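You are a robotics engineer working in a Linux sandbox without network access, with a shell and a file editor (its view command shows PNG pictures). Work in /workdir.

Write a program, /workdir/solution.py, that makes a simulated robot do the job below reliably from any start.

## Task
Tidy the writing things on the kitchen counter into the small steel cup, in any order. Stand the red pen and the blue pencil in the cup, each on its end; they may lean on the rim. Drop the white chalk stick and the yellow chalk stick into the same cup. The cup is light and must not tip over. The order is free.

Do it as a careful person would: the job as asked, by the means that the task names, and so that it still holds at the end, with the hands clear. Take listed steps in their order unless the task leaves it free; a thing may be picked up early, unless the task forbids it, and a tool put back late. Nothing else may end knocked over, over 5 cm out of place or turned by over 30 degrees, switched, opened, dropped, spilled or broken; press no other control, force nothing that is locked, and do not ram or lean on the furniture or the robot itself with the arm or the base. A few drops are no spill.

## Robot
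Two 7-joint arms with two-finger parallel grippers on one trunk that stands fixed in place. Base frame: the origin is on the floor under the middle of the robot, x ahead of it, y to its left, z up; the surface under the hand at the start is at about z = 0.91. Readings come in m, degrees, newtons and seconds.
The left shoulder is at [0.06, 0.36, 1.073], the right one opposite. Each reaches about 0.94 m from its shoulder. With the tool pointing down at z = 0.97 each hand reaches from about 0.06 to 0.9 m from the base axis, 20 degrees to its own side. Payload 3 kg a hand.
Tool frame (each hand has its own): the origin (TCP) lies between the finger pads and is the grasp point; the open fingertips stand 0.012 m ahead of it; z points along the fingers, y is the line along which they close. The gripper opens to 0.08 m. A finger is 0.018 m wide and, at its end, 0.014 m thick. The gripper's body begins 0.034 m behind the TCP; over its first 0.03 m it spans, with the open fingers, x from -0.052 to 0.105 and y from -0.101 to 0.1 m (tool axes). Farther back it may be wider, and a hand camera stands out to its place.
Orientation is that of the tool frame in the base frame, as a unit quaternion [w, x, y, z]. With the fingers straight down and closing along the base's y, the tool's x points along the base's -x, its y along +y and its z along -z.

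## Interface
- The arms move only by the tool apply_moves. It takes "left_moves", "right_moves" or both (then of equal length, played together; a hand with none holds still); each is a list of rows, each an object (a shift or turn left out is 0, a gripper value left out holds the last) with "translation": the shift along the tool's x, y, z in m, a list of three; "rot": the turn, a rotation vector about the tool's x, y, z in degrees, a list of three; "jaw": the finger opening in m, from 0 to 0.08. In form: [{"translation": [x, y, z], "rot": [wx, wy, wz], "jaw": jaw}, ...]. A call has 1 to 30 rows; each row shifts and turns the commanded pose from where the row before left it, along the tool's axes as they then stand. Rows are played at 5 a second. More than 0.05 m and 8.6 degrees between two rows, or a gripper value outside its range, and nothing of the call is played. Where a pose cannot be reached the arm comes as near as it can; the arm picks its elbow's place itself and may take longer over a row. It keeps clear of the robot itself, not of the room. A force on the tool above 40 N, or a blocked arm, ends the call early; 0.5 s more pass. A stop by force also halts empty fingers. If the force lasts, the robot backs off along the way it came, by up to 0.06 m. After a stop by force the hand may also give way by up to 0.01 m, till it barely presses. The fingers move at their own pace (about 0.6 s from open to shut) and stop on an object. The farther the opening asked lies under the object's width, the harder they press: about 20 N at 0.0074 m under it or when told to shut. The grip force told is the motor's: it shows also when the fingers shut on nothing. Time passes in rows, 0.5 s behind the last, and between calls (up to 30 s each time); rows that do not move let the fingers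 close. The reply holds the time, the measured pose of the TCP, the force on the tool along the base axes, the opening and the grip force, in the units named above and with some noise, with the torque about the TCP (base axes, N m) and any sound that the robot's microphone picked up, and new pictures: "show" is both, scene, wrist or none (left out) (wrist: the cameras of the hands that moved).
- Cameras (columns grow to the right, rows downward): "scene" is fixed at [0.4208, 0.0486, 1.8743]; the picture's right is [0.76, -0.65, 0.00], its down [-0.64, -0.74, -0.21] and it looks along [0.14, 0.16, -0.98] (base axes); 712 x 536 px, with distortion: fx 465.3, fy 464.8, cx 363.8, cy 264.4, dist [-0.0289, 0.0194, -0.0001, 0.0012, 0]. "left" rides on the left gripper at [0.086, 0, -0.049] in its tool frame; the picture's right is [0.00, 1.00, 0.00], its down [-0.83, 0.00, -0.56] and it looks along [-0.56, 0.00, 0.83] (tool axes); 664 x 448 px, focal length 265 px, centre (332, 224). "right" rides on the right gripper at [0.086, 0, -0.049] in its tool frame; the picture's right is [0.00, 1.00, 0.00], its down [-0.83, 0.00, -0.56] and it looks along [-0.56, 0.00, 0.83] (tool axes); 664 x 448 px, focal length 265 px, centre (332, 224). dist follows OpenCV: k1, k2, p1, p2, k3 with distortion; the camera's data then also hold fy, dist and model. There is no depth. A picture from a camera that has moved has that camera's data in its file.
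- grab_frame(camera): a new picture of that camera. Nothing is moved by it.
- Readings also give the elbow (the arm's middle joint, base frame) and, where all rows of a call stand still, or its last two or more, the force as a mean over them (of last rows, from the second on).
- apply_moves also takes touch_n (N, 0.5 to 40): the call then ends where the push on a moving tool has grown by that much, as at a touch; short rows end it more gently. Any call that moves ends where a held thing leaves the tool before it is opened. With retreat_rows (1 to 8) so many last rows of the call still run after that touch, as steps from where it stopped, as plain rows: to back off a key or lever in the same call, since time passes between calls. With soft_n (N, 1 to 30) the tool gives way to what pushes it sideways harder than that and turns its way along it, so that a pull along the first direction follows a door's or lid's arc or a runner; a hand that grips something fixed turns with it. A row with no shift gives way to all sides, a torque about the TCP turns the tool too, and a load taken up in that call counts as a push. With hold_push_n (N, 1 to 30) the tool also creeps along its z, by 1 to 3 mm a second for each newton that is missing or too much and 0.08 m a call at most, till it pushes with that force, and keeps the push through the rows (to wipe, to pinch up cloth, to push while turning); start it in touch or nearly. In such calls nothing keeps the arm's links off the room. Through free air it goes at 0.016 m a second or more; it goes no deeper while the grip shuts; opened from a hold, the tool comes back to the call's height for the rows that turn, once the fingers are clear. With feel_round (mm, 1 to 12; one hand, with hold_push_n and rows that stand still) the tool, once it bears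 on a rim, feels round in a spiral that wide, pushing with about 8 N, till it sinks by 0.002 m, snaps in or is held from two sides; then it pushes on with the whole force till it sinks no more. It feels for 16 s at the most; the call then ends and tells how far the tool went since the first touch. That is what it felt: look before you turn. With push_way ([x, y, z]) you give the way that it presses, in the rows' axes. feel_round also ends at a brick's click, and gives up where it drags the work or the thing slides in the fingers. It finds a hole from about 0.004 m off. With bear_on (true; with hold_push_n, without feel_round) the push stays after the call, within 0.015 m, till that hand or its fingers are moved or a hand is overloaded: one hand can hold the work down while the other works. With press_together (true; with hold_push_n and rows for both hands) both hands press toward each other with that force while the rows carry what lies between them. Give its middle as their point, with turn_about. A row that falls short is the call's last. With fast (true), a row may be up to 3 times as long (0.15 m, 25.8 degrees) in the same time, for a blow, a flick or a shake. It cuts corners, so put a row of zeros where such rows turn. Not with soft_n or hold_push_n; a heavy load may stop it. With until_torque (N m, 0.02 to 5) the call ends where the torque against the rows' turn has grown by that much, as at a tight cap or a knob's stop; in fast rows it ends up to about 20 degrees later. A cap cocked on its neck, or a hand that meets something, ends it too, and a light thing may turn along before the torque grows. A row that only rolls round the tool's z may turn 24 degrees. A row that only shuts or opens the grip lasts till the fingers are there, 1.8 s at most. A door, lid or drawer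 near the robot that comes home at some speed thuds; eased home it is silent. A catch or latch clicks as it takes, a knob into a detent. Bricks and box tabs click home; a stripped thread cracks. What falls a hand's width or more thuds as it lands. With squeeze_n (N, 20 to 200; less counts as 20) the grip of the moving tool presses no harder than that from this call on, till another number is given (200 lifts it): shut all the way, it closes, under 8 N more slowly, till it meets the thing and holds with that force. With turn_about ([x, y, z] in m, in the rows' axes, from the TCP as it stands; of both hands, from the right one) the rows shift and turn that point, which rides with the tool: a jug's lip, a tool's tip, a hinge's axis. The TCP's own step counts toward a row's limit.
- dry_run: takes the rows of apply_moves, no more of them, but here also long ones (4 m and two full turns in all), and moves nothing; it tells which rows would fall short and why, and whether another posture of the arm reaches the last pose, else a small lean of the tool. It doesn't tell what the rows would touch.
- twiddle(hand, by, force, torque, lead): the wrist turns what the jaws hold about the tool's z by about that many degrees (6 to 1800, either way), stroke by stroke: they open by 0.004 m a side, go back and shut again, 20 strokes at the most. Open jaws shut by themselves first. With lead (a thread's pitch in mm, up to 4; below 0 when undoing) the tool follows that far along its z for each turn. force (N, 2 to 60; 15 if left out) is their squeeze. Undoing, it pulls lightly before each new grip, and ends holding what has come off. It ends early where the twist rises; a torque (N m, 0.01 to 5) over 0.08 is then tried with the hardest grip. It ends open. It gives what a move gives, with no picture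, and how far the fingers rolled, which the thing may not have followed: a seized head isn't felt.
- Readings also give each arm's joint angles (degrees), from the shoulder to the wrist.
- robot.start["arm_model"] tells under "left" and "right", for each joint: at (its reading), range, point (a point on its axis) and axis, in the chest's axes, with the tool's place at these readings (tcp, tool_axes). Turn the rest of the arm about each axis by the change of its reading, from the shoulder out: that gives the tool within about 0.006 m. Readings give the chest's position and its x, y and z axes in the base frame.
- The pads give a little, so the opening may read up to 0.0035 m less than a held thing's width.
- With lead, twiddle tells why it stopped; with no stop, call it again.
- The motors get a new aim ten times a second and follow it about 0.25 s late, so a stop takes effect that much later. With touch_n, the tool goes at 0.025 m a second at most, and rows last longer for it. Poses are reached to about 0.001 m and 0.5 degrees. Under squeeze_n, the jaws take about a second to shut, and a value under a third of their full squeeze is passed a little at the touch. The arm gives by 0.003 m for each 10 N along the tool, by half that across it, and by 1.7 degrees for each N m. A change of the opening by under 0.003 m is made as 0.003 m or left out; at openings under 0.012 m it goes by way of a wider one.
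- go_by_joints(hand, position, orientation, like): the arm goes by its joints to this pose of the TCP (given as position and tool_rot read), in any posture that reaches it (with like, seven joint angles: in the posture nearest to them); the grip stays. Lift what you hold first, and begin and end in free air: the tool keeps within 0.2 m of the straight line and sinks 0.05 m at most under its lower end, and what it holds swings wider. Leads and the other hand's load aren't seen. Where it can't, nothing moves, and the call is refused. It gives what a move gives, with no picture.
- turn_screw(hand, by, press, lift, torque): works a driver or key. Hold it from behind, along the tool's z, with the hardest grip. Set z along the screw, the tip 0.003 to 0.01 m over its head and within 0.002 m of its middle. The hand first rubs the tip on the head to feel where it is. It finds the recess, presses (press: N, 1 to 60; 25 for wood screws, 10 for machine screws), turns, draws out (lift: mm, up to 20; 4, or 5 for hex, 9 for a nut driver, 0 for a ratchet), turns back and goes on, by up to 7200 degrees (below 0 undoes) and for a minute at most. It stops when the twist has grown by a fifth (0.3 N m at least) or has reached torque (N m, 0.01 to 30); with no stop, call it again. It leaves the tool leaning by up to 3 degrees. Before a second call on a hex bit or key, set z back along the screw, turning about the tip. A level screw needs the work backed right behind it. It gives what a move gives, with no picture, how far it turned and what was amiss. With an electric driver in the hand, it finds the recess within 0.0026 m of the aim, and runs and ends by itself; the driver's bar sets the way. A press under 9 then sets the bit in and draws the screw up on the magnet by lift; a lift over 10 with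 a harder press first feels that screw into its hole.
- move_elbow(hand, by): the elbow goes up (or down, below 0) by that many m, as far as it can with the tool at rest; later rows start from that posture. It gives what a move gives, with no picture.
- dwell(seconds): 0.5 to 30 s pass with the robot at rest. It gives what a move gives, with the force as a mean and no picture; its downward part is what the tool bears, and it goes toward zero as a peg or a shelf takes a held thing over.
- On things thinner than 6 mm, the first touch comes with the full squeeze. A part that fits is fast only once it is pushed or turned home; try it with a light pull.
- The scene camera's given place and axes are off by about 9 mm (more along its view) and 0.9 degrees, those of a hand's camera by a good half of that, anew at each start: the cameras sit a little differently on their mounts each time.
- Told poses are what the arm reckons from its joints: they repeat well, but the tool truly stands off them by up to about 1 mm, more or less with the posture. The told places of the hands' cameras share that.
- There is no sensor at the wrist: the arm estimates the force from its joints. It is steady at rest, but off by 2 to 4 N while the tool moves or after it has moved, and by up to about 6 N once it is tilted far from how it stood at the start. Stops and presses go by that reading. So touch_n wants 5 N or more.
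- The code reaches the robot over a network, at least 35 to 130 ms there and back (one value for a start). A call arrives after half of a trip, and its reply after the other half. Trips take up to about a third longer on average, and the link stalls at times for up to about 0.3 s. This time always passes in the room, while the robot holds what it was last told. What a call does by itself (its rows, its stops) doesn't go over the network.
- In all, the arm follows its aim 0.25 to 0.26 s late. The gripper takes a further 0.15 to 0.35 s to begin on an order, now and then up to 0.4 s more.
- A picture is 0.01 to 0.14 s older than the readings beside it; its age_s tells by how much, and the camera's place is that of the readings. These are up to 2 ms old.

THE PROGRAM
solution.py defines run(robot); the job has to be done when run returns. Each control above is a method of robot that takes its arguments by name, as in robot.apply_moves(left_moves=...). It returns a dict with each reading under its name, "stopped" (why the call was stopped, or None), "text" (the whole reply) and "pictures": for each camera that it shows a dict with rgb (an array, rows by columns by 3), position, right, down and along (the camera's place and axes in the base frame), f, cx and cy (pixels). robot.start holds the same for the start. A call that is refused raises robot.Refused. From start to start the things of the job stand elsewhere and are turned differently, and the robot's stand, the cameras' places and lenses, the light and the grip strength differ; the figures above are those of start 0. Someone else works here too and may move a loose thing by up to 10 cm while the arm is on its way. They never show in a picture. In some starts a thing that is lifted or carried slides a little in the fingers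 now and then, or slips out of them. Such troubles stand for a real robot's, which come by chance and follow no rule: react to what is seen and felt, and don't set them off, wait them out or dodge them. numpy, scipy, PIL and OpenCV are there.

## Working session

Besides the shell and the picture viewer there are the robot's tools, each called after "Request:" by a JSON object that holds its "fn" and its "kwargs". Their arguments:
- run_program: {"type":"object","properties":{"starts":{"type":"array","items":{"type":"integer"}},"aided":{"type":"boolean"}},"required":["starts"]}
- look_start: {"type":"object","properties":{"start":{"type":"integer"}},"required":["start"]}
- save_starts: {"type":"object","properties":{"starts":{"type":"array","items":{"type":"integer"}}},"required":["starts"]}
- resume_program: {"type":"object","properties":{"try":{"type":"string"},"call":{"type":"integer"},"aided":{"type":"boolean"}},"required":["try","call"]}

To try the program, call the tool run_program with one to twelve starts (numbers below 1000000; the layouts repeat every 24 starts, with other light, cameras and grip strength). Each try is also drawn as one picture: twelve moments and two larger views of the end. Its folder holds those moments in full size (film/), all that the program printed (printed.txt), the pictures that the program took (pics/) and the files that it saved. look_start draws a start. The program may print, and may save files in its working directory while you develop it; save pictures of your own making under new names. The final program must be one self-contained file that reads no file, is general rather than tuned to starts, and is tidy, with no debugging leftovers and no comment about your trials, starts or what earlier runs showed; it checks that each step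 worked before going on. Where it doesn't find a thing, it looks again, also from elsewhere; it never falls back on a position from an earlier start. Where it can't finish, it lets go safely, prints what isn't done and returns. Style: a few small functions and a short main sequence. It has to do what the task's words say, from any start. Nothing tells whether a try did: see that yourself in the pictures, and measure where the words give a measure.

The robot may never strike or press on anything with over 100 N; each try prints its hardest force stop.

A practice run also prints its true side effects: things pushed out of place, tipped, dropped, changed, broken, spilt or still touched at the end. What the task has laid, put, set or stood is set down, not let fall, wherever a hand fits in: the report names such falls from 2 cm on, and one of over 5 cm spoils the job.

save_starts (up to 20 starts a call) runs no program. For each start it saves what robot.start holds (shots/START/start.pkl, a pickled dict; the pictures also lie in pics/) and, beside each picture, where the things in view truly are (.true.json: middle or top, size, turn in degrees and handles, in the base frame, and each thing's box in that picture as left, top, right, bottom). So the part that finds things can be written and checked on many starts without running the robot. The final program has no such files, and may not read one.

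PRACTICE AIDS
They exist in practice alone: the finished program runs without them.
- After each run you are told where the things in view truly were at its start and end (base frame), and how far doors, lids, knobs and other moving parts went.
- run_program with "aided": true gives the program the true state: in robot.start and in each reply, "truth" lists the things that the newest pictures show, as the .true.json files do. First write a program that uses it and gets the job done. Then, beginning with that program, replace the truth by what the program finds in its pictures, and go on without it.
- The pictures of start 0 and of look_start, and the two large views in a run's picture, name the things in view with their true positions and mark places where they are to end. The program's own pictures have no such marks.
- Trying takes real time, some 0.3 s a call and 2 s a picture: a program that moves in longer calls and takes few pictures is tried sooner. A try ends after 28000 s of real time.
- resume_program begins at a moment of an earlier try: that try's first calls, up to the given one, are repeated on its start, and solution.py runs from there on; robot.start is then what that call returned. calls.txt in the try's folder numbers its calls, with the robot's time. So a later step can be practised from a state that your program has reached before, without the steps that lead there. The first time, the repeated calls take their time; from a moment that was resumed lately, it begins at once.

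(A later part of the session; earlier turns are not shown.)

```bash
cd /workdir; cat solution.py | sed -n 1,520p
```

```text
"""Tidy a pen, a pencil and two chalk sticks into a steel cup.

The cameras are first calibrated on the counter's speckles. Then, stick by stick: look
at the counter, grip the stick near one end with the hand tilted, swing it nearly
upright, lower it into the cup and let go. After any setback the counter is looked at
anew. Lengths are in metres, angles in degrees.
"""
from collections import Counter, defaultdict, namedtuple
from contextlib import suppress
from itertools import combinations, product, tee

import cv2
import numpy as np
from scipy.optimize import least_squares
from scipy.spatial import cKDTree
from scipy.spatial.transform import Rotation

COUNTER = 0.91
FLOOR_Z, RIM_Z, RIM_RADIUS = COUNTER + 0.004, COUNTER + 0.075, 0.038  # of the cup
MIDDLE, REACH = np.array([0.7, 0.0, 0.0]), (0.4, 0.75)  # the area that is searched
UP = np.array([0.0, 0.0, 1.0])

# A tint is a colour's contrast with the counter: lightness, red over green, green over blue.
BLUE, RED, YELLOW = (-0.08, -0.27, -0.42), (-0.04, 0.58, -0.04), (0.08, 0.07, 0.73)
WHITE, BLACK, WOOD, PINK = (0.25, -0.08, -0.05), (-0.25, -0.05, -0.06), (0, 0.13, 0.2), (0.04, 0.26, -0.03)

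# hold: from the grip to the end that goes in first (the foot); stands: on the cup's floor;
# sure: the score at which it counts as seen; bands: (from, to, radius, tint), the main one first
Stick = namedtuple("Stick", "name length radius hold stands sure bands")
STICKS = [
    Stick("blue pencil", 0.175, 0.004, 0.105, True, 0.4,
          ((-0.063, 0.074, 0.0037, BLUE), (0.074, 0.081, 0.0028, WOOD), (-0.087, -0.077, 0.0037, PINK))),
    Stick("red pen", 0.142, 0.005, 0.105, True, 0.45, ((-0.062, 0.021, 0.0048, RED), (0.021, 0.053, 0.0043, BLACK))),
    Stick("yellow chalk", 0.075, 0.005, 0.06, False, 0.45, ((-0.038, 0.038, 0.0053, YELLOW),)),
    Stick("white chalk", 0.075, 0.005, 0.06, False, 0.7, ((-0.038, 0.038, 0.0053, WHITE),)),
]


def reversed_stick(stick):
    return stick._replace(bands=tuple((-stop, -start, radius, tint) for start, stop, radius, tint in stick.bands))


# ---------------------------------------------------------------- geometry

def unit(vectors):
    return vectors / np.linalg.norm(vectors, axis=-1, keepdims=True)


def turn(axis, angle):
    """Rotation matrices about unit axes."""
    return Rotation.from_rotvec(np.radians(angle)[..., None] * np.asarray(axis)).as_matrix()


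def level(heading):
    """Level unit vectors with the given headings."""
    angle = np.radians(heading)
    return np.stack([np.cos(angle), np.sin(angle), 0 * angle], -1)


def heading_of(vector):
    return np.degrees(np.arctan2(vector[..., 1], vector[..., 0]))


def tool_axes(heading, tilt):
    """Tool pointing down, its camera on the heading's side, its fingers tilted that way."""
    return turn(UP, heading) @ turn([0, -1, 0], tilt) @ np.diag([1.0, -1.0, -1.0])


def angle_between(a, b):
    return np.degrees(Rotation.from_matrix(a @ np.swapaxes(b, -1, -2)).magnitude())


def lying_ends(stick, places):
    """The ends of a stick on the counter at each of the places (x, y, heading)."""
    centres = np.c_[places[:, :2], np.full(len(places), COUNTER + stick.radius)]
    return centres[:, None] + level(places[:, 2])[:, None] * [[-stick.length / 2], [stick.length / 2]]


def beads(a, b, radius, count):
    """Spheres (x, y, z, radius) in a row from a to b."""
    return np.c_[np.linspace(a, b, count), np.full(count, radius)]


BODY = np.vstack(
    [beads([0, -0.085, z], [0, 0.085, z], 0.023, 9) for z in (-0.056, -0.09)]
    + [beads([-0.04, -0.008, -0.057], [-0.04, 0.008, -0.057], 0.015, 2),
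       beads([0.03, 0, -0.095], [0.07, 0, -0.075], 0.012, 3), [[0.094, 0, -0.06, 0.024]],
       beads([0, 0, -0.13], [0, 0, -0.28], 0.052, 4), beads([0, -0.07, -0.13], [0, 0.07, -0.13], 0.035, 2)])


def fingers(opening):
    """Spheres that fill the two fingers, in the tool frame."""
    return np.array([(x, side * (opening / 2 + y), z, radius) for side in (-1, 1) for x in (-0.003, 0.003)
                     for y, z, radius in ((0.007, 0.006, 0.008), (0.012, -0.008, 0.009), (0.018, -0.024, 0.011))])


def placed(spheres, position, axes):
    """Spheres of the tool frame at each of many poses."""
    centres = position[:, None] + spheres[:, :3] @ np.swapaxes(axes, -1, -2)
    return np.dstack([centres, np.broadcast_to(spheres[:, 3], centres.shape[:2])])


def over_counter(spheres):
    return (spheres[..., 2] - spheres[..., 3]).min(-1) - COUNTER


def distance_to_axis(points, cup):
    return np.hypot(points[..., 0] - cup[0], points[..., 1] - cup[1])


def distance_to_stick(points, ends):
    span, offsets = ends[1] - ends[0], points - ends[0]
    return np.linalg.norm(offsets - np.clip(offsets @ span / (span @ span), 0, 1)[..., None] * span, axis=-1)


class Obstacles(namedtuple("Obstacles", "cup standing flat")):
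    """The cup, the ends of the sticks that stand in it, and points on the flat things that lie about."""

    def gap(self, spheres):
        """Free distance between each set of spheres and the cup with its sticks."""
        centres = spheres[..., :3]
        gap = np.hypot(distance_to_axis(centres, self.cup) - RIM_RADIUS, np.maximum(0, centres[..., 2] - RIM_Z)) - 0.001
        for ends in self.standing:
            gap = np.minimum(gap, distance_to_stick(centres, ends) - 0.005)
        return (gap - spheres[..., 3]).min(-1)

    def flat_gap(self, spheres):
        return (cKDTree(self.flat).query(spheres[..., :3], distance_upper_bound=0.15)[0] - spheres[..., 3]).min(-1)

    def without(self, ends):
        return self._replace(flat=self.flat[distance_to_stick(self.flat, ends) > 0.013])


class Kinematics:
    """One arm's joints; every method takes many poses at once."""

    def __init__(self, model, chest):
        self.model = {key: np.array(value) for key, value in model.items()}
        self.chest = np.array(chest)
        self.shoulder = self.chest + self.model["point"][1]
        self.low, self.high = self.model["range"].T + np.outer([1, -1], [12] * 6 + [8])
        self.low[3] = 40  # a straighter elbow can flip over and lock

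    def forward(self, joints):
        """Tool positions and axes, and the joints' points and axes."""
        axes, origin, points, hinges = np.eye(3)[None].repeat(len(joints), 0), self.chest, [], []
        for point, hinge, angle in zip(self.model["point"], self.model["axis"], (joints - self.model["at"]).T):
            points.append(origin + axes @ point)
            hinges.append(axes @ hinge)
            axes = axes @ turn(hinge, angle)
            origin = points[-1] - axes @ point
        return origin + axes @ self.model["tcp"], axes @ self.model["tool_axes"].T, np.stack(points, 1), np.stack(hinges, 1)

    def inverse(self, position, axes, joints):
        """Joint angles near the given ones that reach the poses, and whether they do."""
        joints = np.broadcast_to(joints, (len(position), 7))
        for step in range(30):
            at, at_axes, points, hinges = self.forward(joints)
            error = np.hstack([position - at, 0.2 * Rotation.from_matrix(axes @ np.swapaxes(at_axes, 1, 2)).as_rotvec()])
            jacobian = np.dstack([np.cross(hinges, at[:, None] - points), 0.2 * hinges])
            ease = 0.004 * (step < 22) * (np.clip(joints, self.low + 15, self.high - 15) - joints)
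            rest = error - np.einsum("nj,njk->nk", ease, jacobian)
            normal = np.swapaxes(jacobian, 1, 2) @ jacobian + 1e-4 * np.eye(6)
            change = ease + (jacobian @ np.linalg.solve(normal, rest[..., None]))[..., 0]
            change /= np.maximum(1, np.abs(change).max(1, keepdims=True) / 0.4)
            joints = np.clip(joints + np.degrees(change), self.low, self.high)
        return joints, np.linalg.norm(error, axis=1) < 0.001

    def posture(self, position, axes):
        """Elbow-up joint angles that reach the poses, and whether they do."""
        joints = np.tile([0.0, 30, 0, 90, 0, 70, 0], (len(position), 1))
        joints[:, 0] = heading_of(position - 0.2 * axes[..., 2] - self.shoulder) * self.model["axis"][0, 2]
        _, at_axes, _, hinges = self.forward(joints)
        roll = (heading_of(axes[..., 1]) - heading_of(at_axes[..., 1])) * np.sign(hinges[:, 6, 2])
        middle = self.model["range"][6].mean()
        joints[:, 6] = (roll - middle + 180) % 360 - 180 + middle
        return self.inverse(position, axes, joints)

    def links(self, joints):
        """Spheres round the elbow, the forearm and the wrist."""
        _, _, points, hinges = self.forward(joints)
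        elbow, wrist, across = points[:, 3], points[:, 5], 0.06 * hinges[:, 5]
        centres = [elbow + share * (wrist - elbow) for share in (0, 0.25, 0.5, 0.75, 1)] + [wrist + across, wrist - across]
        return np.dstack([np.stack(centres, 1), np.full((len(joints), 7), 0.065)])

    def strain(self, joints):
        """Grows near the joints' limits, with the elbow swung out and with the wrist straight."""
        near = np.maximum(0, 25 - np.minimum(joints - self.low, self.high - joints)) / 25
        return (near ** 2).sum(1) + (joints[:, 2] / 90) ** 2 + np.maximum(0, 1 - joints[:, 5] / 25) ** 2


# ---------------------------------------------------------------- planning

# ends: (top, foot) on the counter; held: the same in the tool frame; choice: (tilt, skew, hold)
Grip = namedtuple("Grip", "cost arm stick ends held choice position axes hover opening joints")
Placing = namedtuple("Placing", "cost position axes entry lookout joints")
Move = namedtuple("Move", "grip stop obstacles")  # stop: the grip that lays the stick down again, or None for the cup
RELEASE = 0.022  # the opening that lets a stick go


def held_beads(stick, held):
    inset = stick.radius * unit(held[1] - held[0])
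    return beads(held[0] + inset, held[1] - inset, stick.radius, 16)


def leaning_in(cup):
    """The ends of sticks that fill the room which the pen and the pencil usually take in the cup."""
    return [cup + FLOOR_Z * UP + np.outer([0, 1], 0.095 * level(heading) + 0.13 * UP) for heading in (-30, 0, 30)]


def arm_cost(arm, path, axes, obstacles):
    """Cost for the arm itself of passing the positions in path (infinite where it cannot), and its last joint angles."""
    cost, joints = 0, None
    for position in path:
        joints, reached = arm.posture(position, axes) if joints is None else arm.inverse(position, axes, joints)
        links = arm.links(joints)
        free = np.minimum(obstacles.gap(links), over_counter(links)) > 0.012
        cost = np.maximum(cost, np.where(reached & free, arm.strain(joints), np.inf))
    return cost, joints


def plan_grips(arm, stick, places, choices, obstacles):
    """The possible grips for each of the places (pairs of ends) and choices, best first."""
    ends, (tilt, skew, hold) = np.repeat(places, len(choices), 0), np.tile(np.transpose(choices), len(places))
    heading, slant = heading_of(ends[:, 1] - ends[:, 0]), np.radians(skew)
    point = ends[:, 1] - level(heading) * hold[:, None]
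    axes = tool_axes(heading + skew, tilt)
    position = point - 0.006 * axes[..., 2]
    position[:, 2] = COUNTER + 0.001 + 0.012 * np.cos(np.radians(tilt)) + 0.009 * np.sin(np.radians(tilt))
    opening = 0.014 + (2 * stick.radius + 0.018 * np.abs(np.sin(slant))) / np.cos(slant)
    # The closing fingers turn a skew stick into line.
    lined_up = point[:, None] + level(heading + skew)[:, None] * np.c_[hold - stick.length, hold][..., None]
    held = (lined_up - position[:, None]) @ axes
    outward = (position - arm.shoulder) * [1, 1, 0]
    hover = position + 0.1 * UP - outward * np.clip(0.2 * (np.linalg.norm(outward, axis=1, keepdims=True) - 0.6), 0, 0.03)
    cost, joints = arm_cost(arm, [position, hover], axes, obstacles)
    cost += (skew / 25) ** 2 + ((tilt - 35) / 20) ** 2 + 2 * (tilt > 40) + 2 * (hold > stick.hold)
    grips, flat = [], obstacles._replace(flat=obstacles.flat[distance_to_axis(obstacles.flat, point.mean(0)) < 0.45])
    for i in np.flatnonzero(np.isfinite(cost)):
        way = np.vstack([position[i], np.linspace(position[i] + 0.02 * UP, hover[i], 6)])
        hand = placed(np.vstack([BODY, fingers(opening[i])]), way, axes[i])
        load = placed(held_beads(stick, held[i]), way, axes[i])
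        gap, load_gap = obstacles.gap(hand).min(), obstacles.gap(load).min()
        if gap > 0.001 and load_gap > -0.005 and over_counter(placed(BODY, way, axes[i])).min() > 0.006:
            crowding = np.maximum(0, [0.012 - gap, 0.008 - load_gap, 0.01 - flat.flat_gap(np.hstack([hand, load])[0])]).sum()
            grips.append(Grip(cost[i] + 300 * crowding, arm, stick, ends[i], held[i], choices[i % len(choices)],
                              position[i], axes[i], hover[i], opening[i], joints[i]))
    return sorted(grips, key=lambda grip: grip.cost)


def plan_placing(arm, stick, held, obstacles):
    """The best way to lower the held stick into the cup, leaning away from the hand, or None."""
    foot, along = held[1], unit(held[1] - held[0])
    shifts = np.vstack([np.zeros(3), 0.009 * level(np.arange(0, 360, 60)), 0.018 * level(np.arange(15, 360, 30))])
    leans, heights = ((12, 20), (0.004,)) if stick.stands else ((0, 15), (0.025, 0.035, 0.045, 0.055))
    swing, side, lean, height, shift = np.array(list(product(
        range(-80, 81, 20), (-50, 0, 50), leans, heights, range(len(shifts))))).T
    facing = heading_of(obstacles.cup - arm.shoulder) + swing
    upright = tool_axes(facing + 180, np.full(len(facing), -np.degrees(np.arctan2(along[0], along[2]))))
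    axes = turn(level(facing + side + 90), lean) @ upright
    rise = -(axes @ along) / np.cos(np.radians(lean))[:, None]
    depth = (RIM_Z - FLOOR_Z - height)[:, None]
    low = obstacles.cup + shifts[shift.astype(int)] + UP * RIM_Z - (UP + rise) * depth / 2
    position = low - axes @ foot
    entry = position + rise * (depth + 0.02)
    lookout = entry + 0.005 * UP - 0.04 * level(facing)
    way = [position + share * (entry - position) for share in (0, 0.3, 0.6, 1)] + [lookout]
    hand = np.vstack([BODY, fingers(RELEASE)])
    hand_gap = np.min([obstacles.gap(placed(hand, at, axes)) for at in way + [position - 0.03 * axes[..., 2]]], 0)
    stick_gap = np.min([obstacles.gap(placed(held_beads(stick, held), at, axes)) for at in way], 0)
    fall_gap = np.min([obstacles.gap(np.c_[low - share * height[:, None] * UP, 0 * height + stick.radius][:, None])
                       for share in (0.33, 0.67, 1)], 0)
    cost = (200 * np.maximum(0, 0.012 - hand_gap) + 200 * np.maximum(0, 0.012 - stick_gap) + 100 * np.maximum(0, 0.004 - fall_gap)
            + 30 * height + (swing / 80) ** 2 + 0.2 * (side / 50) ** 2 + stick.stands * (1 - level(facing + side)[:, 0] - lean / 40))
    free = (hand_gap > 0.003) & (stick_gap > 0.002) & (over_counter(placed(BODY, position, axes)) > 0.018)
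    best = np.flatnonzero(free)[np.argsort(cost[free])][:400]
    if not len(best):
        return None
    extra, joints = arm_cost(arm, [position[best], entry[best], lookout[best]], axes[best], obstacles)
    total = cost[best] + extra
    i = best[total.argmin()]
    return Placing(total.min(), position[i], axes[i], entry[i], lookout[i], joints[total.argmin()]) if np.isfinite(total.min()) else None


def all_grips(arms, stick, ends, obstacles, failures):
    """The possible grips of either arm at either end, best first; those that failed before count as worse."""
    choices = []
    for tilt, skew in product((-10, 10, 25, 32, 39, 45), (0, -20, 20, -40, 40, -55, 55)):
        # The end has to stick out behind the pads, or they squeeze a skew stick out.
        longest = stick.length - (0.012 + stick.radius * abs(np.sin(np.radians(skew)))) / np.cos(np.radians(skew))
        choices += [(tilt, skew, hold) for hold in {min(stick.hold, longest), longest}]
    grips = [grip._replace(cost=grip.cost + failures[stick.name, arm.side, grip.choice])
             for arm, (model, place) in product(arms, [(stick, ends), (reversed_stick(stick), ends[::-1])])
             for grip in plan_grips(arm, model, [place], choices, obstacles)]
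    return sorted(grips, key=lambda grip: grip.cost)


def direct_move(grips, obstacles):
    """The best of the grips that take the stick straight into the cup, or None."""
    best, lowest, tried = None, np.inf, set()
    for grip in grips:
        tilt, _, hold = grip.choice
        if (grip.arm, tilt, hold) not in tried and hold <= grip.stick.hold and tilt > 20 and grip.cost + 0.5 < lowest:
            tried.add((grip.arm, tilt, hold))
            placing = plan_placing(grip.arm, grip.stick, grip.held, obstacles)
            if placing and grip.cost + placing.cost < lowest:
                best, lowest = Move(grip, None, obstacles), grip.cost + placing.cost
    return best


def relay_move(grips, obstacles):
    """A grip that takes the stick to a free place between the arms, where it is easier to take, or None."""
    for grip in grips[:6]:
        ends = lying_ends(grip.stick, np.array(list(product((0.68, 0.74), np.arange(-0.3, 0.31, 0.05), range(0, 360, 45)))))
        middles = np.c_[ends.mean(1), np.zeros(len(ends))][:, None]
        room = np.minimum(obstacles.flat_gap(middles), obstacles.gap(middles) - 0.08)
        room[distance_to_axis(middles[:, 0], grip.ends.mean(0)) < 0.06] = -1
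        tilt, _, hold = grip.choice
        stops = plan_grips(grip.arm, grip.stick, ends[room > min(0.1, room.max() - 0.01)], [(tilt, 0, hold)], obstacles)
        if stops:
            return Move(grip, min(stops, key=lambda stop: stop.cost + 20 * abs(stop.position[1])), obstacles)
    return None


def next_move(arms, lying, obstacles, failures):
    """What to do next with the sticks that lie on the counter, or None."""
    for stick, ends in list(lying.items())[1:]:  # first clear away what the pen and pencil would come to overhang
        if next(iter(lying)).stands and distance_to_axis(ends, obstacles.cup).min() < 0.16:
            around = obstacles.without(ends)
            later = all_grips(arms, stick, ends, around._replace(standing=leaning_in(obstacles.cup)), Counter())
            if not later or later[0].cost > 5:
                move = relay_move(all_grips(arms, stick, ends, around, failures), around)
                if move:
                    return move
    for stick, ends in lying.items():
        around = obstacles.without(ends)
        grips = all_grips(arms, stick, ends, around, failures)
        easy = [grip for grip in grips if grip.cost < grips[0].cost + 6]
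        move = direct_move(easy, around) or relay_move(easy, around) or direct_move(grips, around)
        if move:
            return move
    return None


# ---------------------------------------------------------------- cameras

class Camera:
    """error is how far the camera is shifted and turned on its mount."""

    def __init__(self, robot, name):
        self.robot, self.name, self.error = robot, name, np.zeros(6)

    def look(self):
        return View(self.robot.grab_frame(camera=self.name)["pictures"][self.name], self)


class View:
    def __init__(self, picture, camera):
        self.picture, self.camera = picture, camera
        self.position, self.axes = self.pose(camera.error)
        red, green, blue = cv2.split(np.log(picture["rgb"].astype(np.float32) + 10))
        self.tints = np.dstack([0.4 * (red + green + blue) / 3, red - green, green - blue])

    def pose(self, error):
        told = np.array([self.picture[key] for key in ("right", "down", "along")]).T
        return self.picture["position"] + told @ error[:3], told @ Rotation.from_rotvec(error[3:]).as_matrix()

    def colours(self, points):
        """The tints seen at the points; NaN outside the picture."""
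        lens = self.picture
        x, y, z = ((points.reshape(-1, 3) - self.position) @ self.axes).astype(np.float32).T
        x, y = np.clip([x, y] / np.maximum(z, 1e-4), -1.5, 1.5)
        k1, k2, p1, p2, k3 = lens.get("dist", [0] * 5)
        r2 = x * x + y * y
        gain = 1 + r2 * (k1 + r2 * (k2 + r2 * k3)) + 2 * (p1 * y + p2 * x)
        pixels = np.c_[lens["cx"] + lens["f"] * (gain * x + p2 * r2), lens["cy"] + lens.get("fy", lens["f"]) * (gain * y + p1 * r2)]
        pixels = pixels.astype(np.float32).reshape(len(points), -1, 2)
        return cv2.remap(self.tints, pixels, None, cv2.INTER_LINEAR, borderValue=[np.nan] * 3).reshape(points.shape)


def grid(middle, reach, step):
    """Level rows of points round the middle; reach is one distance, or one each for x and y."""
    steps = [np.arange(-half, half, step) for half in np.broadcast_to(reach, 2)]
    return middle + np.stack(np.meshgrid(*steps, [0], indexing="ij"), -1)[:, :, 0]


def match_speckles(first, second, spot, search):
    """For patches of the counter that both views show, up to search mm apart: the lines of sight in each camera's axes."""
    points, half = grid(spot, 0.225 + search / 1000, 0.001), 20
    maps = [np.nan_to_num(view.colours(points)[..., 0]) for view in (first, second)]
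    a, b = (np.clip(cv2.GaussianBlur(grey, None, 1.2) - cv2.GaussianBlur(grey, None, 5), -0.02, 0.02) for grey in maps)
    found = []
    for i, j in product(range(half + search, len(a) - half - search, 25), repeat=2):
        area = b[i - half - search:i + half + search, j - half - search:j + half + search]
        fit = cv2.matchTemplate(area, a[i - half:i + half, j - half:j + half], cv2.TM_CCOEFF_NORMED)
        di, dj = np.subtract(np.unravel_index(fit.argmax(), fit.shape), search)
        if fit.max() > 0.55 and maps[0][i - half:i + half, j - half:j + half].all():
            found.append([(points[i, j] - first.position) @ first.axes, (points[i + di, j + dj] - second.position) @ second.axes])
    return np.reshape(found, (-1, 2, 3))


def fit_mounts(cameras, pairs):
    """Set the cameras' errors so that pairs of (view, view, lines of sight) agree on the counter."""
    def on_counter(view, values, sight):
        position, axes = view.pose(values.reshape(-1, 6)[cameras.index(view.camera)])
        sight = sight @ axes.T
        return (position + sight * (COUNTER - position[2]) / sight[:, 2:])[:, :2]

    def misfit(values):
        apart = [on_counter(a, values, sights[:, 0]) - on_counter(b, values, sights[:, 1]) for a, b, sights in pairs]
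        return np.r_[np.vstack(apart).ravel(), 0.05 * values]

    values = np.concatenate([camera.error for camera in cameras])
    for scale in (0.01, 0.003, 0.001):
        values = least_squares(misfit, values, loss="cauchy", f_scale=scale, x_scale=0.01).x
    for camera, error in zip(cameras, values.reshape(-1, 6)):
        camera.error = error
        note('error', camera.name, (1000 * error[:3]).round(1), np.degrees(error[3:]).round(2), [len(p[2]) for p in pairs] if camera.name == 'scene' else '')  #dev


# ---------------------------------------------------------------- finding things

Match = namedtuple("Match", "score place")


def climb(score, guesses, spread):
    """The best parameters that a narrowing random search round the guesses finds."""
    random = np.random.default_rng(0)
    for scale in 0.78 ** np.arange(12):
        best = guesses[np.argsort(-score(guesses))[:10]]
        guesses = np.vstack([best, best.repeat(12, 0) + scale * random.normal(0, spread, (120, len(spread)))])
    scores = score(guesses)
    return Match(scores.max(), guesses[scores.argmax()])


def seen_mean(values, share):
    """Mean of the values in the picture; where less than that share is in it, the rest counts as 0."""
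    return np.nansum(values, -1) / np.maximum(np.isfinite(values).sum(-1), share * values.shape[-1])


def likeness(contrast, tint):
    """About 1 where a contrast is that of the tint, 0 where there is none."""
    along, whole = (np.einsum("...k,...k", contrast, other) / (tint * tint).sum(-1) for other in (tint, contrast))
    aside = np.sqrt(np.abs(whole - along ** 2))
    return np.maximum(1.2 * np.tanh(1.2 * along) - 0.5 * np.minimum(aside, np.abs(along)), -0.3)


def stick_score(view, stick, ends):
    """How well the picture shows the stick between each pair of ends: both its edges, and no further."""
    start, stop, radius, tint = stick.bands[0]
    stations = [(at, radius, *tint) for at in np.r_[start - np.array([2, 5, 9, 14]) / 1000, stop + np.array([2, 5, 9, 14]) / 1000]]
    stations += [(at, radius, *tint) for start, stop, radius, tint in stick.bands for at in np.arange(start + 0.001, stop, 0.003)]
    at, radius, *tints = np.float32(stations).T
    along = unit(ends[:, 1] - ends[:, 0])[:, None]
    points = ends.mean(1)[:, None] + at[:, None] * along
    sight = points - view.position
    blur = 0.0003 + 1.5 * np.linalg.norm(sight, axis=-1) / view.picture["f"]
    middle, across = view.colours(points), unit(np.cross(along, sight))
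    like = np.inf
    for side in (across, -across):
        inner, outer, clear = (view.colours(points + side * offset[..., None])
                               for offset in (np.maximum(0, radius - blur), radius + blur, radius + blur + 0.002))
        like = np.minimum(like, likeness(np.array([inner - outer, middle - clear]), np.transpose(tints)))
    overrun = seen_mean(np.maximum(like[1, :, :8], 0).reshape(-1, 2, 4), 1).max(1)
    glitter = seen_mean(np.minimum(np.abs(np.diff(middle[:, 9:-1, 0])), 0.05), 0.6) * (tint == WHITE)
    return seen_mean(like[:, :, 8:].mean(0), 0.6) - 0.35 * overrun - 8 * glitter


def outline_score(view, stick, ends):
    """How well the picture shows a plain stick's outline near its second end, whatever lies behind it."""
    def step(points, outward):
        deep, inner, outer = (view.colours(points + outward * offset) for offset in (-0.0022, -0.0007, 0.0007))
        edge, rough = (np.tanh(np.linalg.norm(inner - other, axis=-1) / 0.07) for other in (outer, deep))
        return seen_mean(edge - rough, 1)

    radius, along = stick.bands[0][2], unit(ends[:, 1] - ends[:, 0])[:, None]
    points = ends[:, 1:] - np.arange(0, 0.036, 0.001)[:, None] * along
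    across = unit(np.cross(along, points - view.position))
    facing = np.cross(along, across[:, :1])
    face = points[:, :1] + radius * (across[:, :1] * level(np.arange(-40, 41, 10))[:, 1:2] + facing * level(np.arange(-40, 41, 10))[:, :1])
    axis = view.colours(points)
    breaks = np.tanh(np.linalg.norm(axis[:, 4:] - axis[:, 2:-2], axis=-1) / 0.07).max(1)
    return 0.4 * (step(points + radius * across, across) + step(points - radius * across, -across) + step(face, along)) - 0.3 * np.nan_to_num(breaks, nan=1)


def fit_stick(view, stick, pose, guesses, spread, rate=stick_score):
    """The best match for a stick whose parameters pose turns into ends and a penalty."""
    def score(values):
        ends, penalty = pose(values)
        return rate(view, stick, ends) - penalty

    score, best = climb(score, np.array(guesses, float), spread)
    return Match(score, pose(best[None])[0][0])


def find_lying(view, stick, middle, reach, cup, look_alikes=()):
    """The stick's ends, on the counter within reach of the middle, clear of the cup and of the look-alikes."""
    def pose(values):
        ends = lying_ends(stick, values)
        line = np.linspace(ends[:, 0], ends[:, 1], 12)
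        barred = [(cup, RIM_RADIUS - 0.004), *((place, 0.01) for place in look_alikes)]
        return ends, sum(distance_to_axis(line, place).min(0) < radius for place, radius in barred)

    start, stop, _, tint = stick.bands[0]
    points = grid(np.r_[middle[:2], COUNTER + stick.radius], reach, 0.002)
    tinted = np.nan_to_num(view.colours(points) @ np.float32(tint) / np.float32(np.dot(tint, tint)), nan=-9)
    ridges = np.minimum(cv2.morphologyEx(tinted, cv2.MORPH_TOPHAT, np.ones((9, 9))), 1)
    guesses = []
    for heading in range(0, 180, 4):
        bar, (di, dj) = np.zeros((81, 81)), (level(heading)[:2] * (stop - start) / 0.004).round().astype(int)
        fit = cv2.filter2D(ridges, -1, cv2.line(bar, (40 - dj, 40 - di), (40 + dj, 40 + di), 1))
        peaks = np.flatnonzero(fit == cv2.dilate(fit, np.ones((15, 15))))
        for point, way in product(points.reshape(-1, 3)[peaks[np.argsort(-fit.flat[peaks])[:10]]], (heading, heading + 180)):
            guesses.append([*(point - level(way) * (start + stop) / 2)[:2], way])
    return fit_stick(view, stick, pose, guesses, [0.003, 0.003, 2])


def find_standing(view, stick, cup):
    """The stick's ends, with one of them on the cup's floor."""
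    def pose(values):
```

```bash
cd /workdir; sed -n 520,1000p solution.py
```

```text
    def pose(values):
        foot = cup + np.c_[values[:, :2], np.full(len(values), FLOOR_Z + 0.003)]
        rise = unit(np.c_[values[:, 2:4] - values[:, :2], np.full(len(values), RIM_Z - FLOOR_Z)])
        ends = np.stack([foot, foot + rise * stick.length], 1)
        highest = foot + rise * np.minimum(stick.length, (RIM_Z - FLOOR_Z) / rise[:, 2:])
        outside = np.maximum(0, distance_to_axis(np.array([foot, highest]), cup) - 0.035).sum(0)
        return np.where(values[:, 4, None, None] > 0, ends, ends[:, ::-1]), 50 * outside

    guesses = [(*0.03 * level(low)[:2], *0.032 * level(low + turned)[:2], way)
               for low, turned, way in product(range(0, 360, 8), range(90, 271, 9), (1, -1))]
    return fit_stick(view, stick, pose, guesses, [0.003, 0.003, 0.003, 0.003, 0])


def locate(view, stick, cup, look_alikes):
    """The stick's ends if it is seen lying, and its ends if it is seen standing in the cup."""
    score, ends = find_lying(view, stick, MIDDLE, REACH, cup, look_alikes)
    note('lying', stick.name, round(score, 2), ends.mean(0), heading_of(ends[1] - ends[0]).round())  #dev
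    # A stick that leans out of the cup can pass for one that lies behind it.
    sight = np.linspace(*ends, 12) - view.position
    behind = distance_to_axis(view.position + sight * (RIM_Z - view.position[2]) / sight[:, 2:], cup).min() < 0.07
    if score > (0.72 if stick.stands and behind else stick.sure):
        return ends, None
    score, ends = find_standing(view, stick, cup) if stick.stands else (0, None)
    if stick.stands: note('standing', stick.name, round(score, 2), (1000 * (ends - cup - UP * FLOOR_Z)).round().tolist())  #dev
    return None, ends if score > 0.3 else None


def find_held(view, stick, held, position, axes):
    """The held stick's ends in the tool frame: it may have slid and swung since it was between the ends given."""
    along = unit(held[1] - held[0])
    pivot = held[0] + along * (along @ (0.006 * UP - held[0]))

    def pose(values):
        slide, swing, sway, aside, deeper = values.T
        turned = (held - pivot + slide[:, None, None] * along) @ turn([0, 1, 0], swing) @ turn(UP, sway)
        ends = turned + pivot + np.c_[0 * aside, aside, deeper][:, None]
        doubt = 0.08 * np.tanh(np.abs(values) @ [150, 0.3, 0, 0, 0]) + np.abs(values) @ [1.5, 0.002, 0.004, 5, 10]
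        return position + ends @ axes.T, doubt

    guesses = list(product(np.arange(-0.03, 0.031, 0.002), range(-40, 41, 4), (-1.5, 0, 1.5), (-0.0007, 0, 0.0007), [0]))
    rate = outline_score if stick.bands[0][3] == WHITE else stick_score
    score, ends = fit_stick(view, stick, pose, guesses, [0.002, 2, 1, 0.0005, 0.001], rate)
    return Match(score, (ends - position) @ axes)


def still_there(view, stick, ends):
    """Whether the stick lies between the ends given, give or take a few millimetres."""
    start = np.r_[ends.mean(0)[:2], heading_of(ends[1] - ends[0])]
    match = fit_stick(view, stick, lambda values: (lying_ends(stick, values), 0), [start] * 10, [0.002, 0.002, 1])
    note('still', stick.name, round(match.score, 2), (1000 * np.linalg.norm(match.place - ends, axis=1)).round(1))  #dev
    return match.score > 0.8 * stick.sure and np.linalg.norm(match.place - ends, axis=1).max() < 0.007


def find_cup(view, middle, reach):
    """The cup's place, by its rim: a light ring round a darker inside."""
    rings = np.multiply.outer([RIM_RADIUS - 0.0035, RIM_RADIUS, RIM_RADIUS + 0.0035], level(np.arange(0, 360, 5)))

    def score(places, stride=1):
        inner, rim, outer = (view.colours((places + UP * RIM_Z)[:, None] + ring[::stride])[..., 0] for ring in rings)
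        return seen_mean(0.7 * np.tanh((rim - inner) / 0.08) + 0.3 * np.tanh((rim - outer) / 0.04), 0.5)

    rows = grid(middle * [1, 1, 0], reach, 0.002)
    scores = np.array([score(row, 4) for row in rows])
    return climb(score, rows.reshape(-1, 3)[np.argsort(-scores, None)[:300]], [0.002, 0.002, 0])


def find_flat_things(view):
    """Points of the counter that are much lighter or darker than their surroundings."""
    points = grid(MIDDLE + UP * (COUNTER + 0.005), REACH, 0.002)
    light = (100 * np.nan_to_num(view.colours(points)[..., 0])).astype(np.uint8)
    return points[np.abs(cv2.medianBlur(light, 3).astype(int) - cv2.medianBlur(light, 21)) > 8]


# ---------------------------------------------------------------- motion

PARKED = (0.32, 0.52, 1.27), 180, 0  # position, heading and tilt of the left hand


class Setback(Exception):
    """A step did not go as planned."""


class NotThere(Setback):
    """From close by, nothing like the stick is to be seen at its place."""


def rows_along(way, frames, step):
    """Rows for a path through the poses, no longer than the step."""
    rows = []
    for a, b, a_axes, b_axes in zip(way, way[1:], frames, frames[1:]):
        twist = Rotation.from_matrix(a_axes.T @ b_axes).as_rotvec(degrees=True)
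        count = int(np.ceil(max(np.linalg.norm(b - a) / step, np.linalg.norm(twist) / 8)))
        for done in range(count):
            axes = a_axes @ Rotation.from_rotvec(twist * done / count, degrees=True).as_matrix()
            rows.append({"translation": ((b - a) @ axes / count).tolist(), "rot": (twist / count).tolist()})
    return rows


def cheapest_path(cost):
    """Flat indices of the cheapest cells, one in each row, from and to column 0 and at most two columns apart."""
    columns = np.arange(cost.shape[1])
    total, origins = np.cumsum(cost[0]), []
    for row in cost[1:]:
        options = np.where(np.abs(columns[:, None] - columns) <= 2, total, np.inf)
        total = options.min(1) + row
        origins.append(options.argmin(1))
    path = [np.argmin(total + np.cumsum(cost[-1]) - cost[-1])]
    for origin in reversed(origins):
        path.insert(0, origin[path[0]])
    return len(columns) * np.arange(len(cost)) + path


class Arm(Kinematics):
    def __init__(self, robot, side):
        super().__init__(robot.start["arm_model"][side], robot.start["chest position"])
        self.robot, self.side, self.camera = robot, side, Camera(robot, side)
        self.mirror = np.array([1, np.sign(self.shoulder[1]), 1])
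        self.read(robot.start)

    def read(self, reply):
        w, x, y, z = reply[self.side + "_tool_rot"]
        self.axes = Rotation.from_quat([x, y, z, w]).as_matrix()
        self.position = np.array(reply[self.side + "_position"])
        self.joints = np.array(reply[self.side + "_joint angles"])
        self.opening = reply[self.side + "_width"]
        self.holding = 0.003 < self.opening < 0.015 and reply[self.side + "_grasp_force"] > 8
        self.force = reply[self.side + '_wrist_force'], reply[self.side + '_grasp_force']  #dev

    def call(self, control, **arguments):
        """Use one of the robot's controls; returns why it was stopped or refused, or None."""
        try:
            reply = getattr(self.robot, control)(**arguments)
        except self.robot.Refused as refusal:
            note('REFUSED', refusal)  #dev
            return str(refusal)
        self.read(reply)
        return reply["stopped"]

    def play(self, rows, **options):
        for first in range(0, len(rows), 30):
            if stopped := self.call("apply_moves", **{self.side + "_moves": rows[first:first + 30]}, **options):
                return stopped
        return None

    def jaw(self, opening):
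        self.play([{"jaw": opening}, {}], squeeze_n=20)

    def follow(self, way, frames=None, step=0.03, slack=0.006, **options):
        """Go through the poses in straight lines; ending further off than the slack is a setback."""
        frames, was_holding = [self.axes] * len(way) if frames is None else frames, self.holding
        stopped = self.play(rows_along([self.position, *way], [self.axes, *frames], step) + [{}], **options)
        note('follow', self.side, 'err', (1000 * (self.position - way[-1])).round(1), angle_between(self.axes, frames[-1]).round(1), 'w', self.opening, self.force, self.joints.round())  #dev
        if was_holding and not self.holding:
            raise Setback(f"the stick slipped out of the {self.side} hand")
        if np.linalg.norm(self.position - way[-1]) > slack or angle_between(self.axes, frames[-1]) > 4:
            raise Setback(f"the {self.side} arm stopped short: {stopped or 'out of reach'}")

    def travel(self, position, axes, joints, obstacles, load=()):
        """Go to a pose on the lowest path that is within reach and keeps the arm and its load clear."""
        count = 3 + int(max(np.abs(joints - self.joints).max() / 7, np.linalg.norm(position - self.position) / 0.025))
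        lifts = 0.01 * np.arange(22)
        seeds = np.linspace(self.joints, joints, count).repeat(len(lifts), 0)
        way = (np.linspace(self.position, position, count)[:, None] + lifts[:, None] * UP).reshape(-1, 3)
        frames = self.forward(seeds)[1]
        postures, reached = self.inverse(way, frames, seeds)
        spheres = np.hstack([placed(np.vstack([BODY, fingers(self.opening), *load]), way, frames), self.links(postures)])
        gap = np.where(reached, np.minimum(obstacles.gap(spheres), over_counter(spheres) - 0.008), -1)
        chosen = cheapest_path(np.maximum(0, 0.022 - gap).reshape(count, -1) ** 2 + 1e-5 * lifts)
        note('travel', chosen % 22, 'gap', round(1000 * gap[chosen].min()), 'to', joints.round())  #dev
        if gap[chosen].min() < np.clip(gap[0], -0.02, 0) - 0.003:
            raise Setback(f"the {self.side} arm has no clear way")
        self.follow([*way[chosen], position], [*frames[chosen], axes], step=0.04)

    def mirrored(self, position, heading, tilt):
        """Position, axes and joint angles of a pose given for the left arm."""
        position, axes = position * self.mirror, tool_axes(np.array([heading * self.mirror[1]]), np.array([tilt]))
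        return position, axes[0], self.posture(position[None], axes)[0][0]

    def park(self, obstacles):
        """Get out of the overhead camera's view, and undo the elbow's drift."""
        position, axes, joints = self.mirrored(*PARKED)
        if np.linalg.norm(self.position - position) > 0.01:
            try:
                self.travel(position, axes, joints, obstacles)
            except Setback:
                self.follow([np.r_[self.position[:2], max(self.position[2], RIM_Z + 0.17)]], slack=0.03)
        if np.abs(self.joints - joints).max() > 25:
            x, y, z, w = Rotation.from_matrix(axes).as_quat()
            note('posture', self.joints.round())  #dev
            self.call("go_by_joints", hand=self.side, position=position.tolist(), orientation=[w, x, y, z], like=joints.tolist())
            note('posture now', self.joints.round(), self.position)  #dev


# ---------------------------------------------------------------- looking round

Scene = namedtuple("Scene", "lying standing obstacles")
# By the sticks' names: why one is out of sight, and the places of things that were mistaken for it.
Memory = namedtuple("Memory", "out_of_sight look_alikes")
NOTHING_KNOWN = Obstacles(np.zeros(3), [], np.zeros((1, 3)))
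LOOKOUTS = [((0.5, 0.3, 1.15), 180, -10), ((0.64, 0.22, 1.13), 240, 25), ((0.64, 0.32, 1.13), 120, 25),
            ((0.55, 0.55, 1.15), 180, 20), ((0.7, 0.4, 1.15), 180, 10), ((0.66, 0.05, 1.15), 180, 5)]


def park(arms, obstacles):
    for arm in arms:
        arm.park(obstacles)


def look_round(arm, lookouts, obstacles):
    arm.jaw(0.08)
    for lookout in lookouts:
        with suppress(Setback):
            arm.travel(*arm.mirrored(*lookout), obstacles)
            TAG[0] = 'round'  #dev
            yield arm.camera.look()
    arm.park(obstacles)


def calibrate(arms, overhead):
    """Work out how the cameras sit on their mounts, from views of the same stretches of counter."""
    park(arms, NOTHING_KNOWN)
    above = overhead.look()
    close_ups = [list(look_round(arm, LOOKOUTS[:3], NOTHING_KNOWN)) for arm in arms]
    for search in (70, 12):
        pairs = [(a, b, match_speckles(a, b, arm.mirror * [0.66, 0.27, COUNTER], search))
                 for arm, seen in zip(arms, close_ups)
                 for a, b in combinations([View(view.picture, view.camera) for view in (*seen, above)], 2)]
        fit_mounts([overhead] + [arm.camera for arm in arms], pairs)


def views(arms, overhead, obstacles):
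    """The view from above and then, as long as more are asked for, views from the hands."""
    park(arms, obstacles)
    TAG[0] = 'survey'  #dev
    yield overhead.look()
    for arm in arms:
        yield from look_round(arm, LOOKOUTS, obstacles)


def survey(arms, overhead, obstacles, memory):
    """Find the cup and the sticks. One that is not in view is searched for, unless it is known to be out of sight."""
    for_flat, for_cup, *for_sticks = tee(views(arms, overhead, obstacles), 2 + len(STICKS))
    flat, lying, standing = find_flat_things(next(for_flat)), {}, {}
    cup = next((match.place for match in (find_cup(view, MIDDLE, REACH) for view in for_cup) if match.score > 0.48), None)
    if cup is None:
        raise Setback("the cup is not to be seen")
    note('cup', cup)  #dev
    for stick, stick_views in zip(STICKS, for_sticks):
        for view in stick_views:
            on_counter, in_cup = locate(view, stick, cup, memory.look_alikes[stick.name])
            if on_counter is not None:
                lying[stick] = on_counter
            if in_cup is not None:
                standing[stick] = in_cup
            if stick in lying or stick in standing or stick.name in memory.out_of_sight:
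                break
        else:
            memory.out_of_sight[stick.name] = "not to be seen"
    unseen = any(stick.stands and stick not in lying and stick not in standing for stick in STICKS)
    obstacles = Obstacles(cup, [*standing.values(), *(leaning_in(cup) if unseen else [])],
                          np.vstack([flat, *(np.linspace(*ends, 40) for ends in lying.values())]))
    park(arms, obstacles)
    return Scene(lying, standing, obstacles)


# ---------------------------------------------------------------- the steps

def refined(grip, obstacles):
    """The same grip on the stick where the hand's camera now shows it."""
    TAG[0] = grip.stick.name + ':hover'  #dev
    stick, middle = grip.stick, grip.ends.mean(0)
    score, ends = find_lying(grip.arm.camera.look(), stick, middle, stick.length / 2 + 0.03, obstacles.cup)
    note('hover', round(score, 2), (1000 * (ends.mean(0) - middle)).round(1))  #dev
    if score < 0.7 * stick.sure:
        raise NotThere(f"the {stick.name} is not there")
    if (ends[1] - ends[0]) @ (grip.ends[1] - grip.ends[0]) < 0:
        stick, ends = reversed_stick(stick), ends[::-1]
    grips = plan_grips(grip.arm, stick, [ends], [grip.choice], obstacles)
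    if score < stick.sure or np.abs(ends - grip.ends).max() > 0.025 or not grips:
        raise Setback(f"the {stick.name} is not where it was")
    return grips[0]


def lower(grip, short):
    """Go down from above to the grip's pose, or that much short of it, feeling for the counter."""
    goal = grip.position + short * UP
    grip.arm.follow([goal + 0.03 * UP, goal + 0.014 * UP], [grip.axes] * 2)
    grip.arm.follow([goal], [grip.axes], step=0.004, slack=0.003, touch_n=7)


def pick_up(grip, obstacles):
    """Grip the stick; returns the grip as it was taken."""
    arm = grip.arm
    arm.jaw(grip.opening)
    arm.travel(grip.hover, grip.axes, grip.joints, obstacles)
    grip = refined(grip, obstacles)
    try:
        lower(grip, 0)
        TAG[0] = grip.stick.name + ':down'  #dev
        if not still_there(arm.camera.look(), grip.stick, grip.ends):
            raise Setback(f"the {grip.stick.name} is not where it was")
        arm.jaw(0)
        note('shut', arm.opening, arm.force, (1000 * (arm.position - grip.position)).round(1))  #dev
        if not arm.holding:
            raise Setback(f"the grip missed the {grip.stick.name}")
        arm.follow([arm.position + 0.025 * UP], step=0.013)
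    except Setback:
        withdraw(grip)
        raise
    return grip


def withdraw(grip):
    grip.arm.jaw(grip.opening)
    grip.arm.follow([grip.arm.position + 0.02 * UP, grip.hover])


def put_down(grip, held, obstacles):
    """Lay the held stick on the counter at the grip's place."""
    grip.arm.travel(grip.position + 0.03 * UP, grip.axes, grip.joints, obstacles, [held_beads(grip.stick, held)])
    try:
        lower(grip, 0.001)
    finally:
        withdraw(grip)


def let_go(arm):
    """The last resort: feel straight down until the stick or the hand touches, and open."""
    start = arm.position
    arm.play(rows_along([start, np.r_[start[:2], COUNTER]], [arm.axes] * 2, 0.01), touch_n=6)
    arm.jaw(RELEASE)
    arm.follow([start])


def line_up(grip, overhead, obstacles):
    """Carry the stick to the cup, until the hand's camera shows both where the plan expects them."""
    arm, stick, held = grip.arm, grip.stick, grip.held
    for _ in range(4):
        placing = plan_placing(arm, stick, held, obstacles)
        if not placing:
            break
        note('placing', round(placing.cost, 2), 'foot', (1000 * (placing.position + placing.axes @ held[1] - obstacles.cup - UP * FLOOR_Z)).round(), 'rise', (placing.axes @ unit(held[0] - held[1])).round(2))  #dev
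        arm.travel(placing.lookout, placing.axes, placing.joints, obstacles, [held_beads(stick, held)])
        TAG[0] = stick.name + ':lookout'; EXTRA.update(held=grip.held, prior=held, stick=tuple(stick), side=arm.side, cup=obstacles.cup, errors={c.name: c.error for c in (arm.camera, overhead)})  #dev
        view = arm.camera.look()
        seen, cup = find_held(view, stick, held, arm.position, arm.axes), find_cup(view, obstacles.cup, 0.012)
        note('held', round(seen.score, 2), (1000 * (seen.place - held)).round().tolist(), 'cup', round(cup.score, 2), (1000 * (cup.place - obstacles.cup)).round(1), 'centre', arm.position + arm.axes @ seen.place.mean(0))  #dev
        if cup.score < 0.38:
            cup = max((find_cup(other, obstacles.cup, 0.15) for other in (view, overhead.look())), key=lambda match: match.score)
        if cup.score < 0.38 or seen.score < 0.2:
            break
        shift = cup.place - obstacles.cup
        if np.linalg.norm(shift) < 0.005 and np.linalg.norm(seen.place[1] - held[1]) < 0.005:
            return placing
        held, obstacles = seen.place, obstacles._replace(cup=cup.place, standing=[ends + shift for ends in obstacles.standing])
    raise Setback(f"the {stick.name} could not be lined up with the cup")


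def put_in_cup(arm, placing):
    """Lower the stick into the cup, let go and back away; where it touches too early, lift it out again."""
    arm.follow([placing.entry], [placing.axes], step=0.02)
    try:
        arm.follow([placing.position], [placing.axes], step=0.01, slack=0.012, touch_n=7)
        TAG[0] = 'in'; arm.camera.look()  #dev
        arm.jaw(RELEASE)
    finally:
        back = arm.position - 0.04 * arm.axes[:, 2]
        away = [back, back + 0.05 * UP + placing.lookout - placing.entry]
        arm.follow([placing.entry] if arm.holding else away, step=0.02)


def carry_out(move, overhead):
    """Pick the stick up and take it to the cup or to its stop; it is laid back where that fails."""
    grip = pick_up(move.grip, move.obstacles)
    try:
        if move.stop:
            put_down(move.stop, grip.held, move.obstacles)
        else:
            put_in_cup(grip.arm, line_up(grip, overhead, move.obstacles))
    finally:
        if grip.arm.holding:
            put_down(grip, grip.held, move.obstacles)


def attempt(move, overhead, memory):
    """Carry out a move and note what has become of its stick; returns whether it worked."""
    arm, stick = move.grip.arm, move.grip.stick
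    note('MOVE', stick.name, arm.side, move.grip.choice, round(move.grip.cost, 1), 'RELAY' if move.stop else '')  #dev
    try:
        carry_out(move, overhead)
    except Setback as setback:
        print(f"Looking again: {setback}.")
        note('SETBACK', setback, arm.position)  #dev
        if isinstance(setback, NotThere):
            memory.look_alikes[stick.name].append(move.grip.ends.mean(0))
        else:
            memory.out_of_sight.pop(stick.name, None)
        if arm.holding:
            let_go(arm)
        return False
    memory.out_of_sight.pop(stick.name, None)
    if not move.stop and not stick.stands:
        memory.out_of_sight[stick.name] = "in the cup"
    return True


def tidy(arms, overhead):
    """Move the sticks until none is left that can be moved; returns what is not done."""
    memory, failures = Memory({}, defaultdict(list)), Counter()
    scene = survey(arms, overhead, NOTHING_KNOWN, memory)
    for _ in range(20):
        move = next_move(arms, scene.lying, scene.obstacles, failures)
        if not move:
            break
        if not attempt(move, overhead, memory):
            failures[move.grip.stick.name, move.grip.arm.side, move.grip.choice] += 1
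        scene = survey(arms, overhead, scene.obstacles, memory)
    states = {stick.name: "still on the counter" if stick in scene.lying else memory.out_of_sight[stick.name]
              for stick in STICKS if stick not in scene.standing}
    return [f"the {name} is {state}" for name, state in states.items() if state != "in the cup"]


def run(robot):
    arms, overhead = [Arm(robot, "left"), Arm(robot, "right")], Camera(robot, "scene")
    try:
        calibrate(arms, overhead)
        undone = tidy(arms, overhead)
    except Setback as setback:
        undone = [str(setback)]
    print("Not done: " + "; ".join(undone) + "." if undone else "The pen, the pencil and both chalk sticks are in the cup.")


# ---- development harness
import pickle, traceback
np.set_printoptions(precision=4, suppress=True, linewidth=200)
LOG = []
TEXT = open('notes.txt', 'w')
def note(*a):
    print(f'[{len(LOG)} t={NOW[0]:.0f}]', *a, file=TEXT, flush=True)
NOW = [0.0]
class Logged:
    def __init__(self, robot):
        self._r = robot; self.start = robot.start; self.Refused = robot.Refused; self.last = dict(robot.start)
    def __getattr__(self, name):
        f = getattr(self._r, name)
        def call(**kw):
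            r = f(**kw)
            self.last.update({k: v for k, v in r.items() if k != 'pictures'}); NOW[0] = self.last.get('t', 0)
            if r.get('stopped'): note('STOP', r['stopped'], r['text'][:300].replace('\n', ' '))
            for cam, p in (r.get('pictures') or {}).items():
                LOG.append(dict(tag=TAG[0], extra=dict(EXTRA), cam=cam, pic={k: v for k, v in p.items() if k != 'rgb'}, jpg=cv2.imencode('.png', p['rgb'][..., ::-1])[1], truth=r.get('truth'),
                                state={k: v for k, v in self.last.items() if k.startswith(('left_', 'right_')) or k == 't'}))
            return r
        return call
TAG = ['']
EXTRA = {}
_run = run
def run(robot):
    import time
    t0 = time.process_time()
    try:
        _run(Logged(robot))
    except Exception:
        note(traceback.format_exc()); raise
    finally:
        note('cpu', time.process_time() - t0)
        pickle.dump(LOG, open('log.pkl', 'wb'))
```

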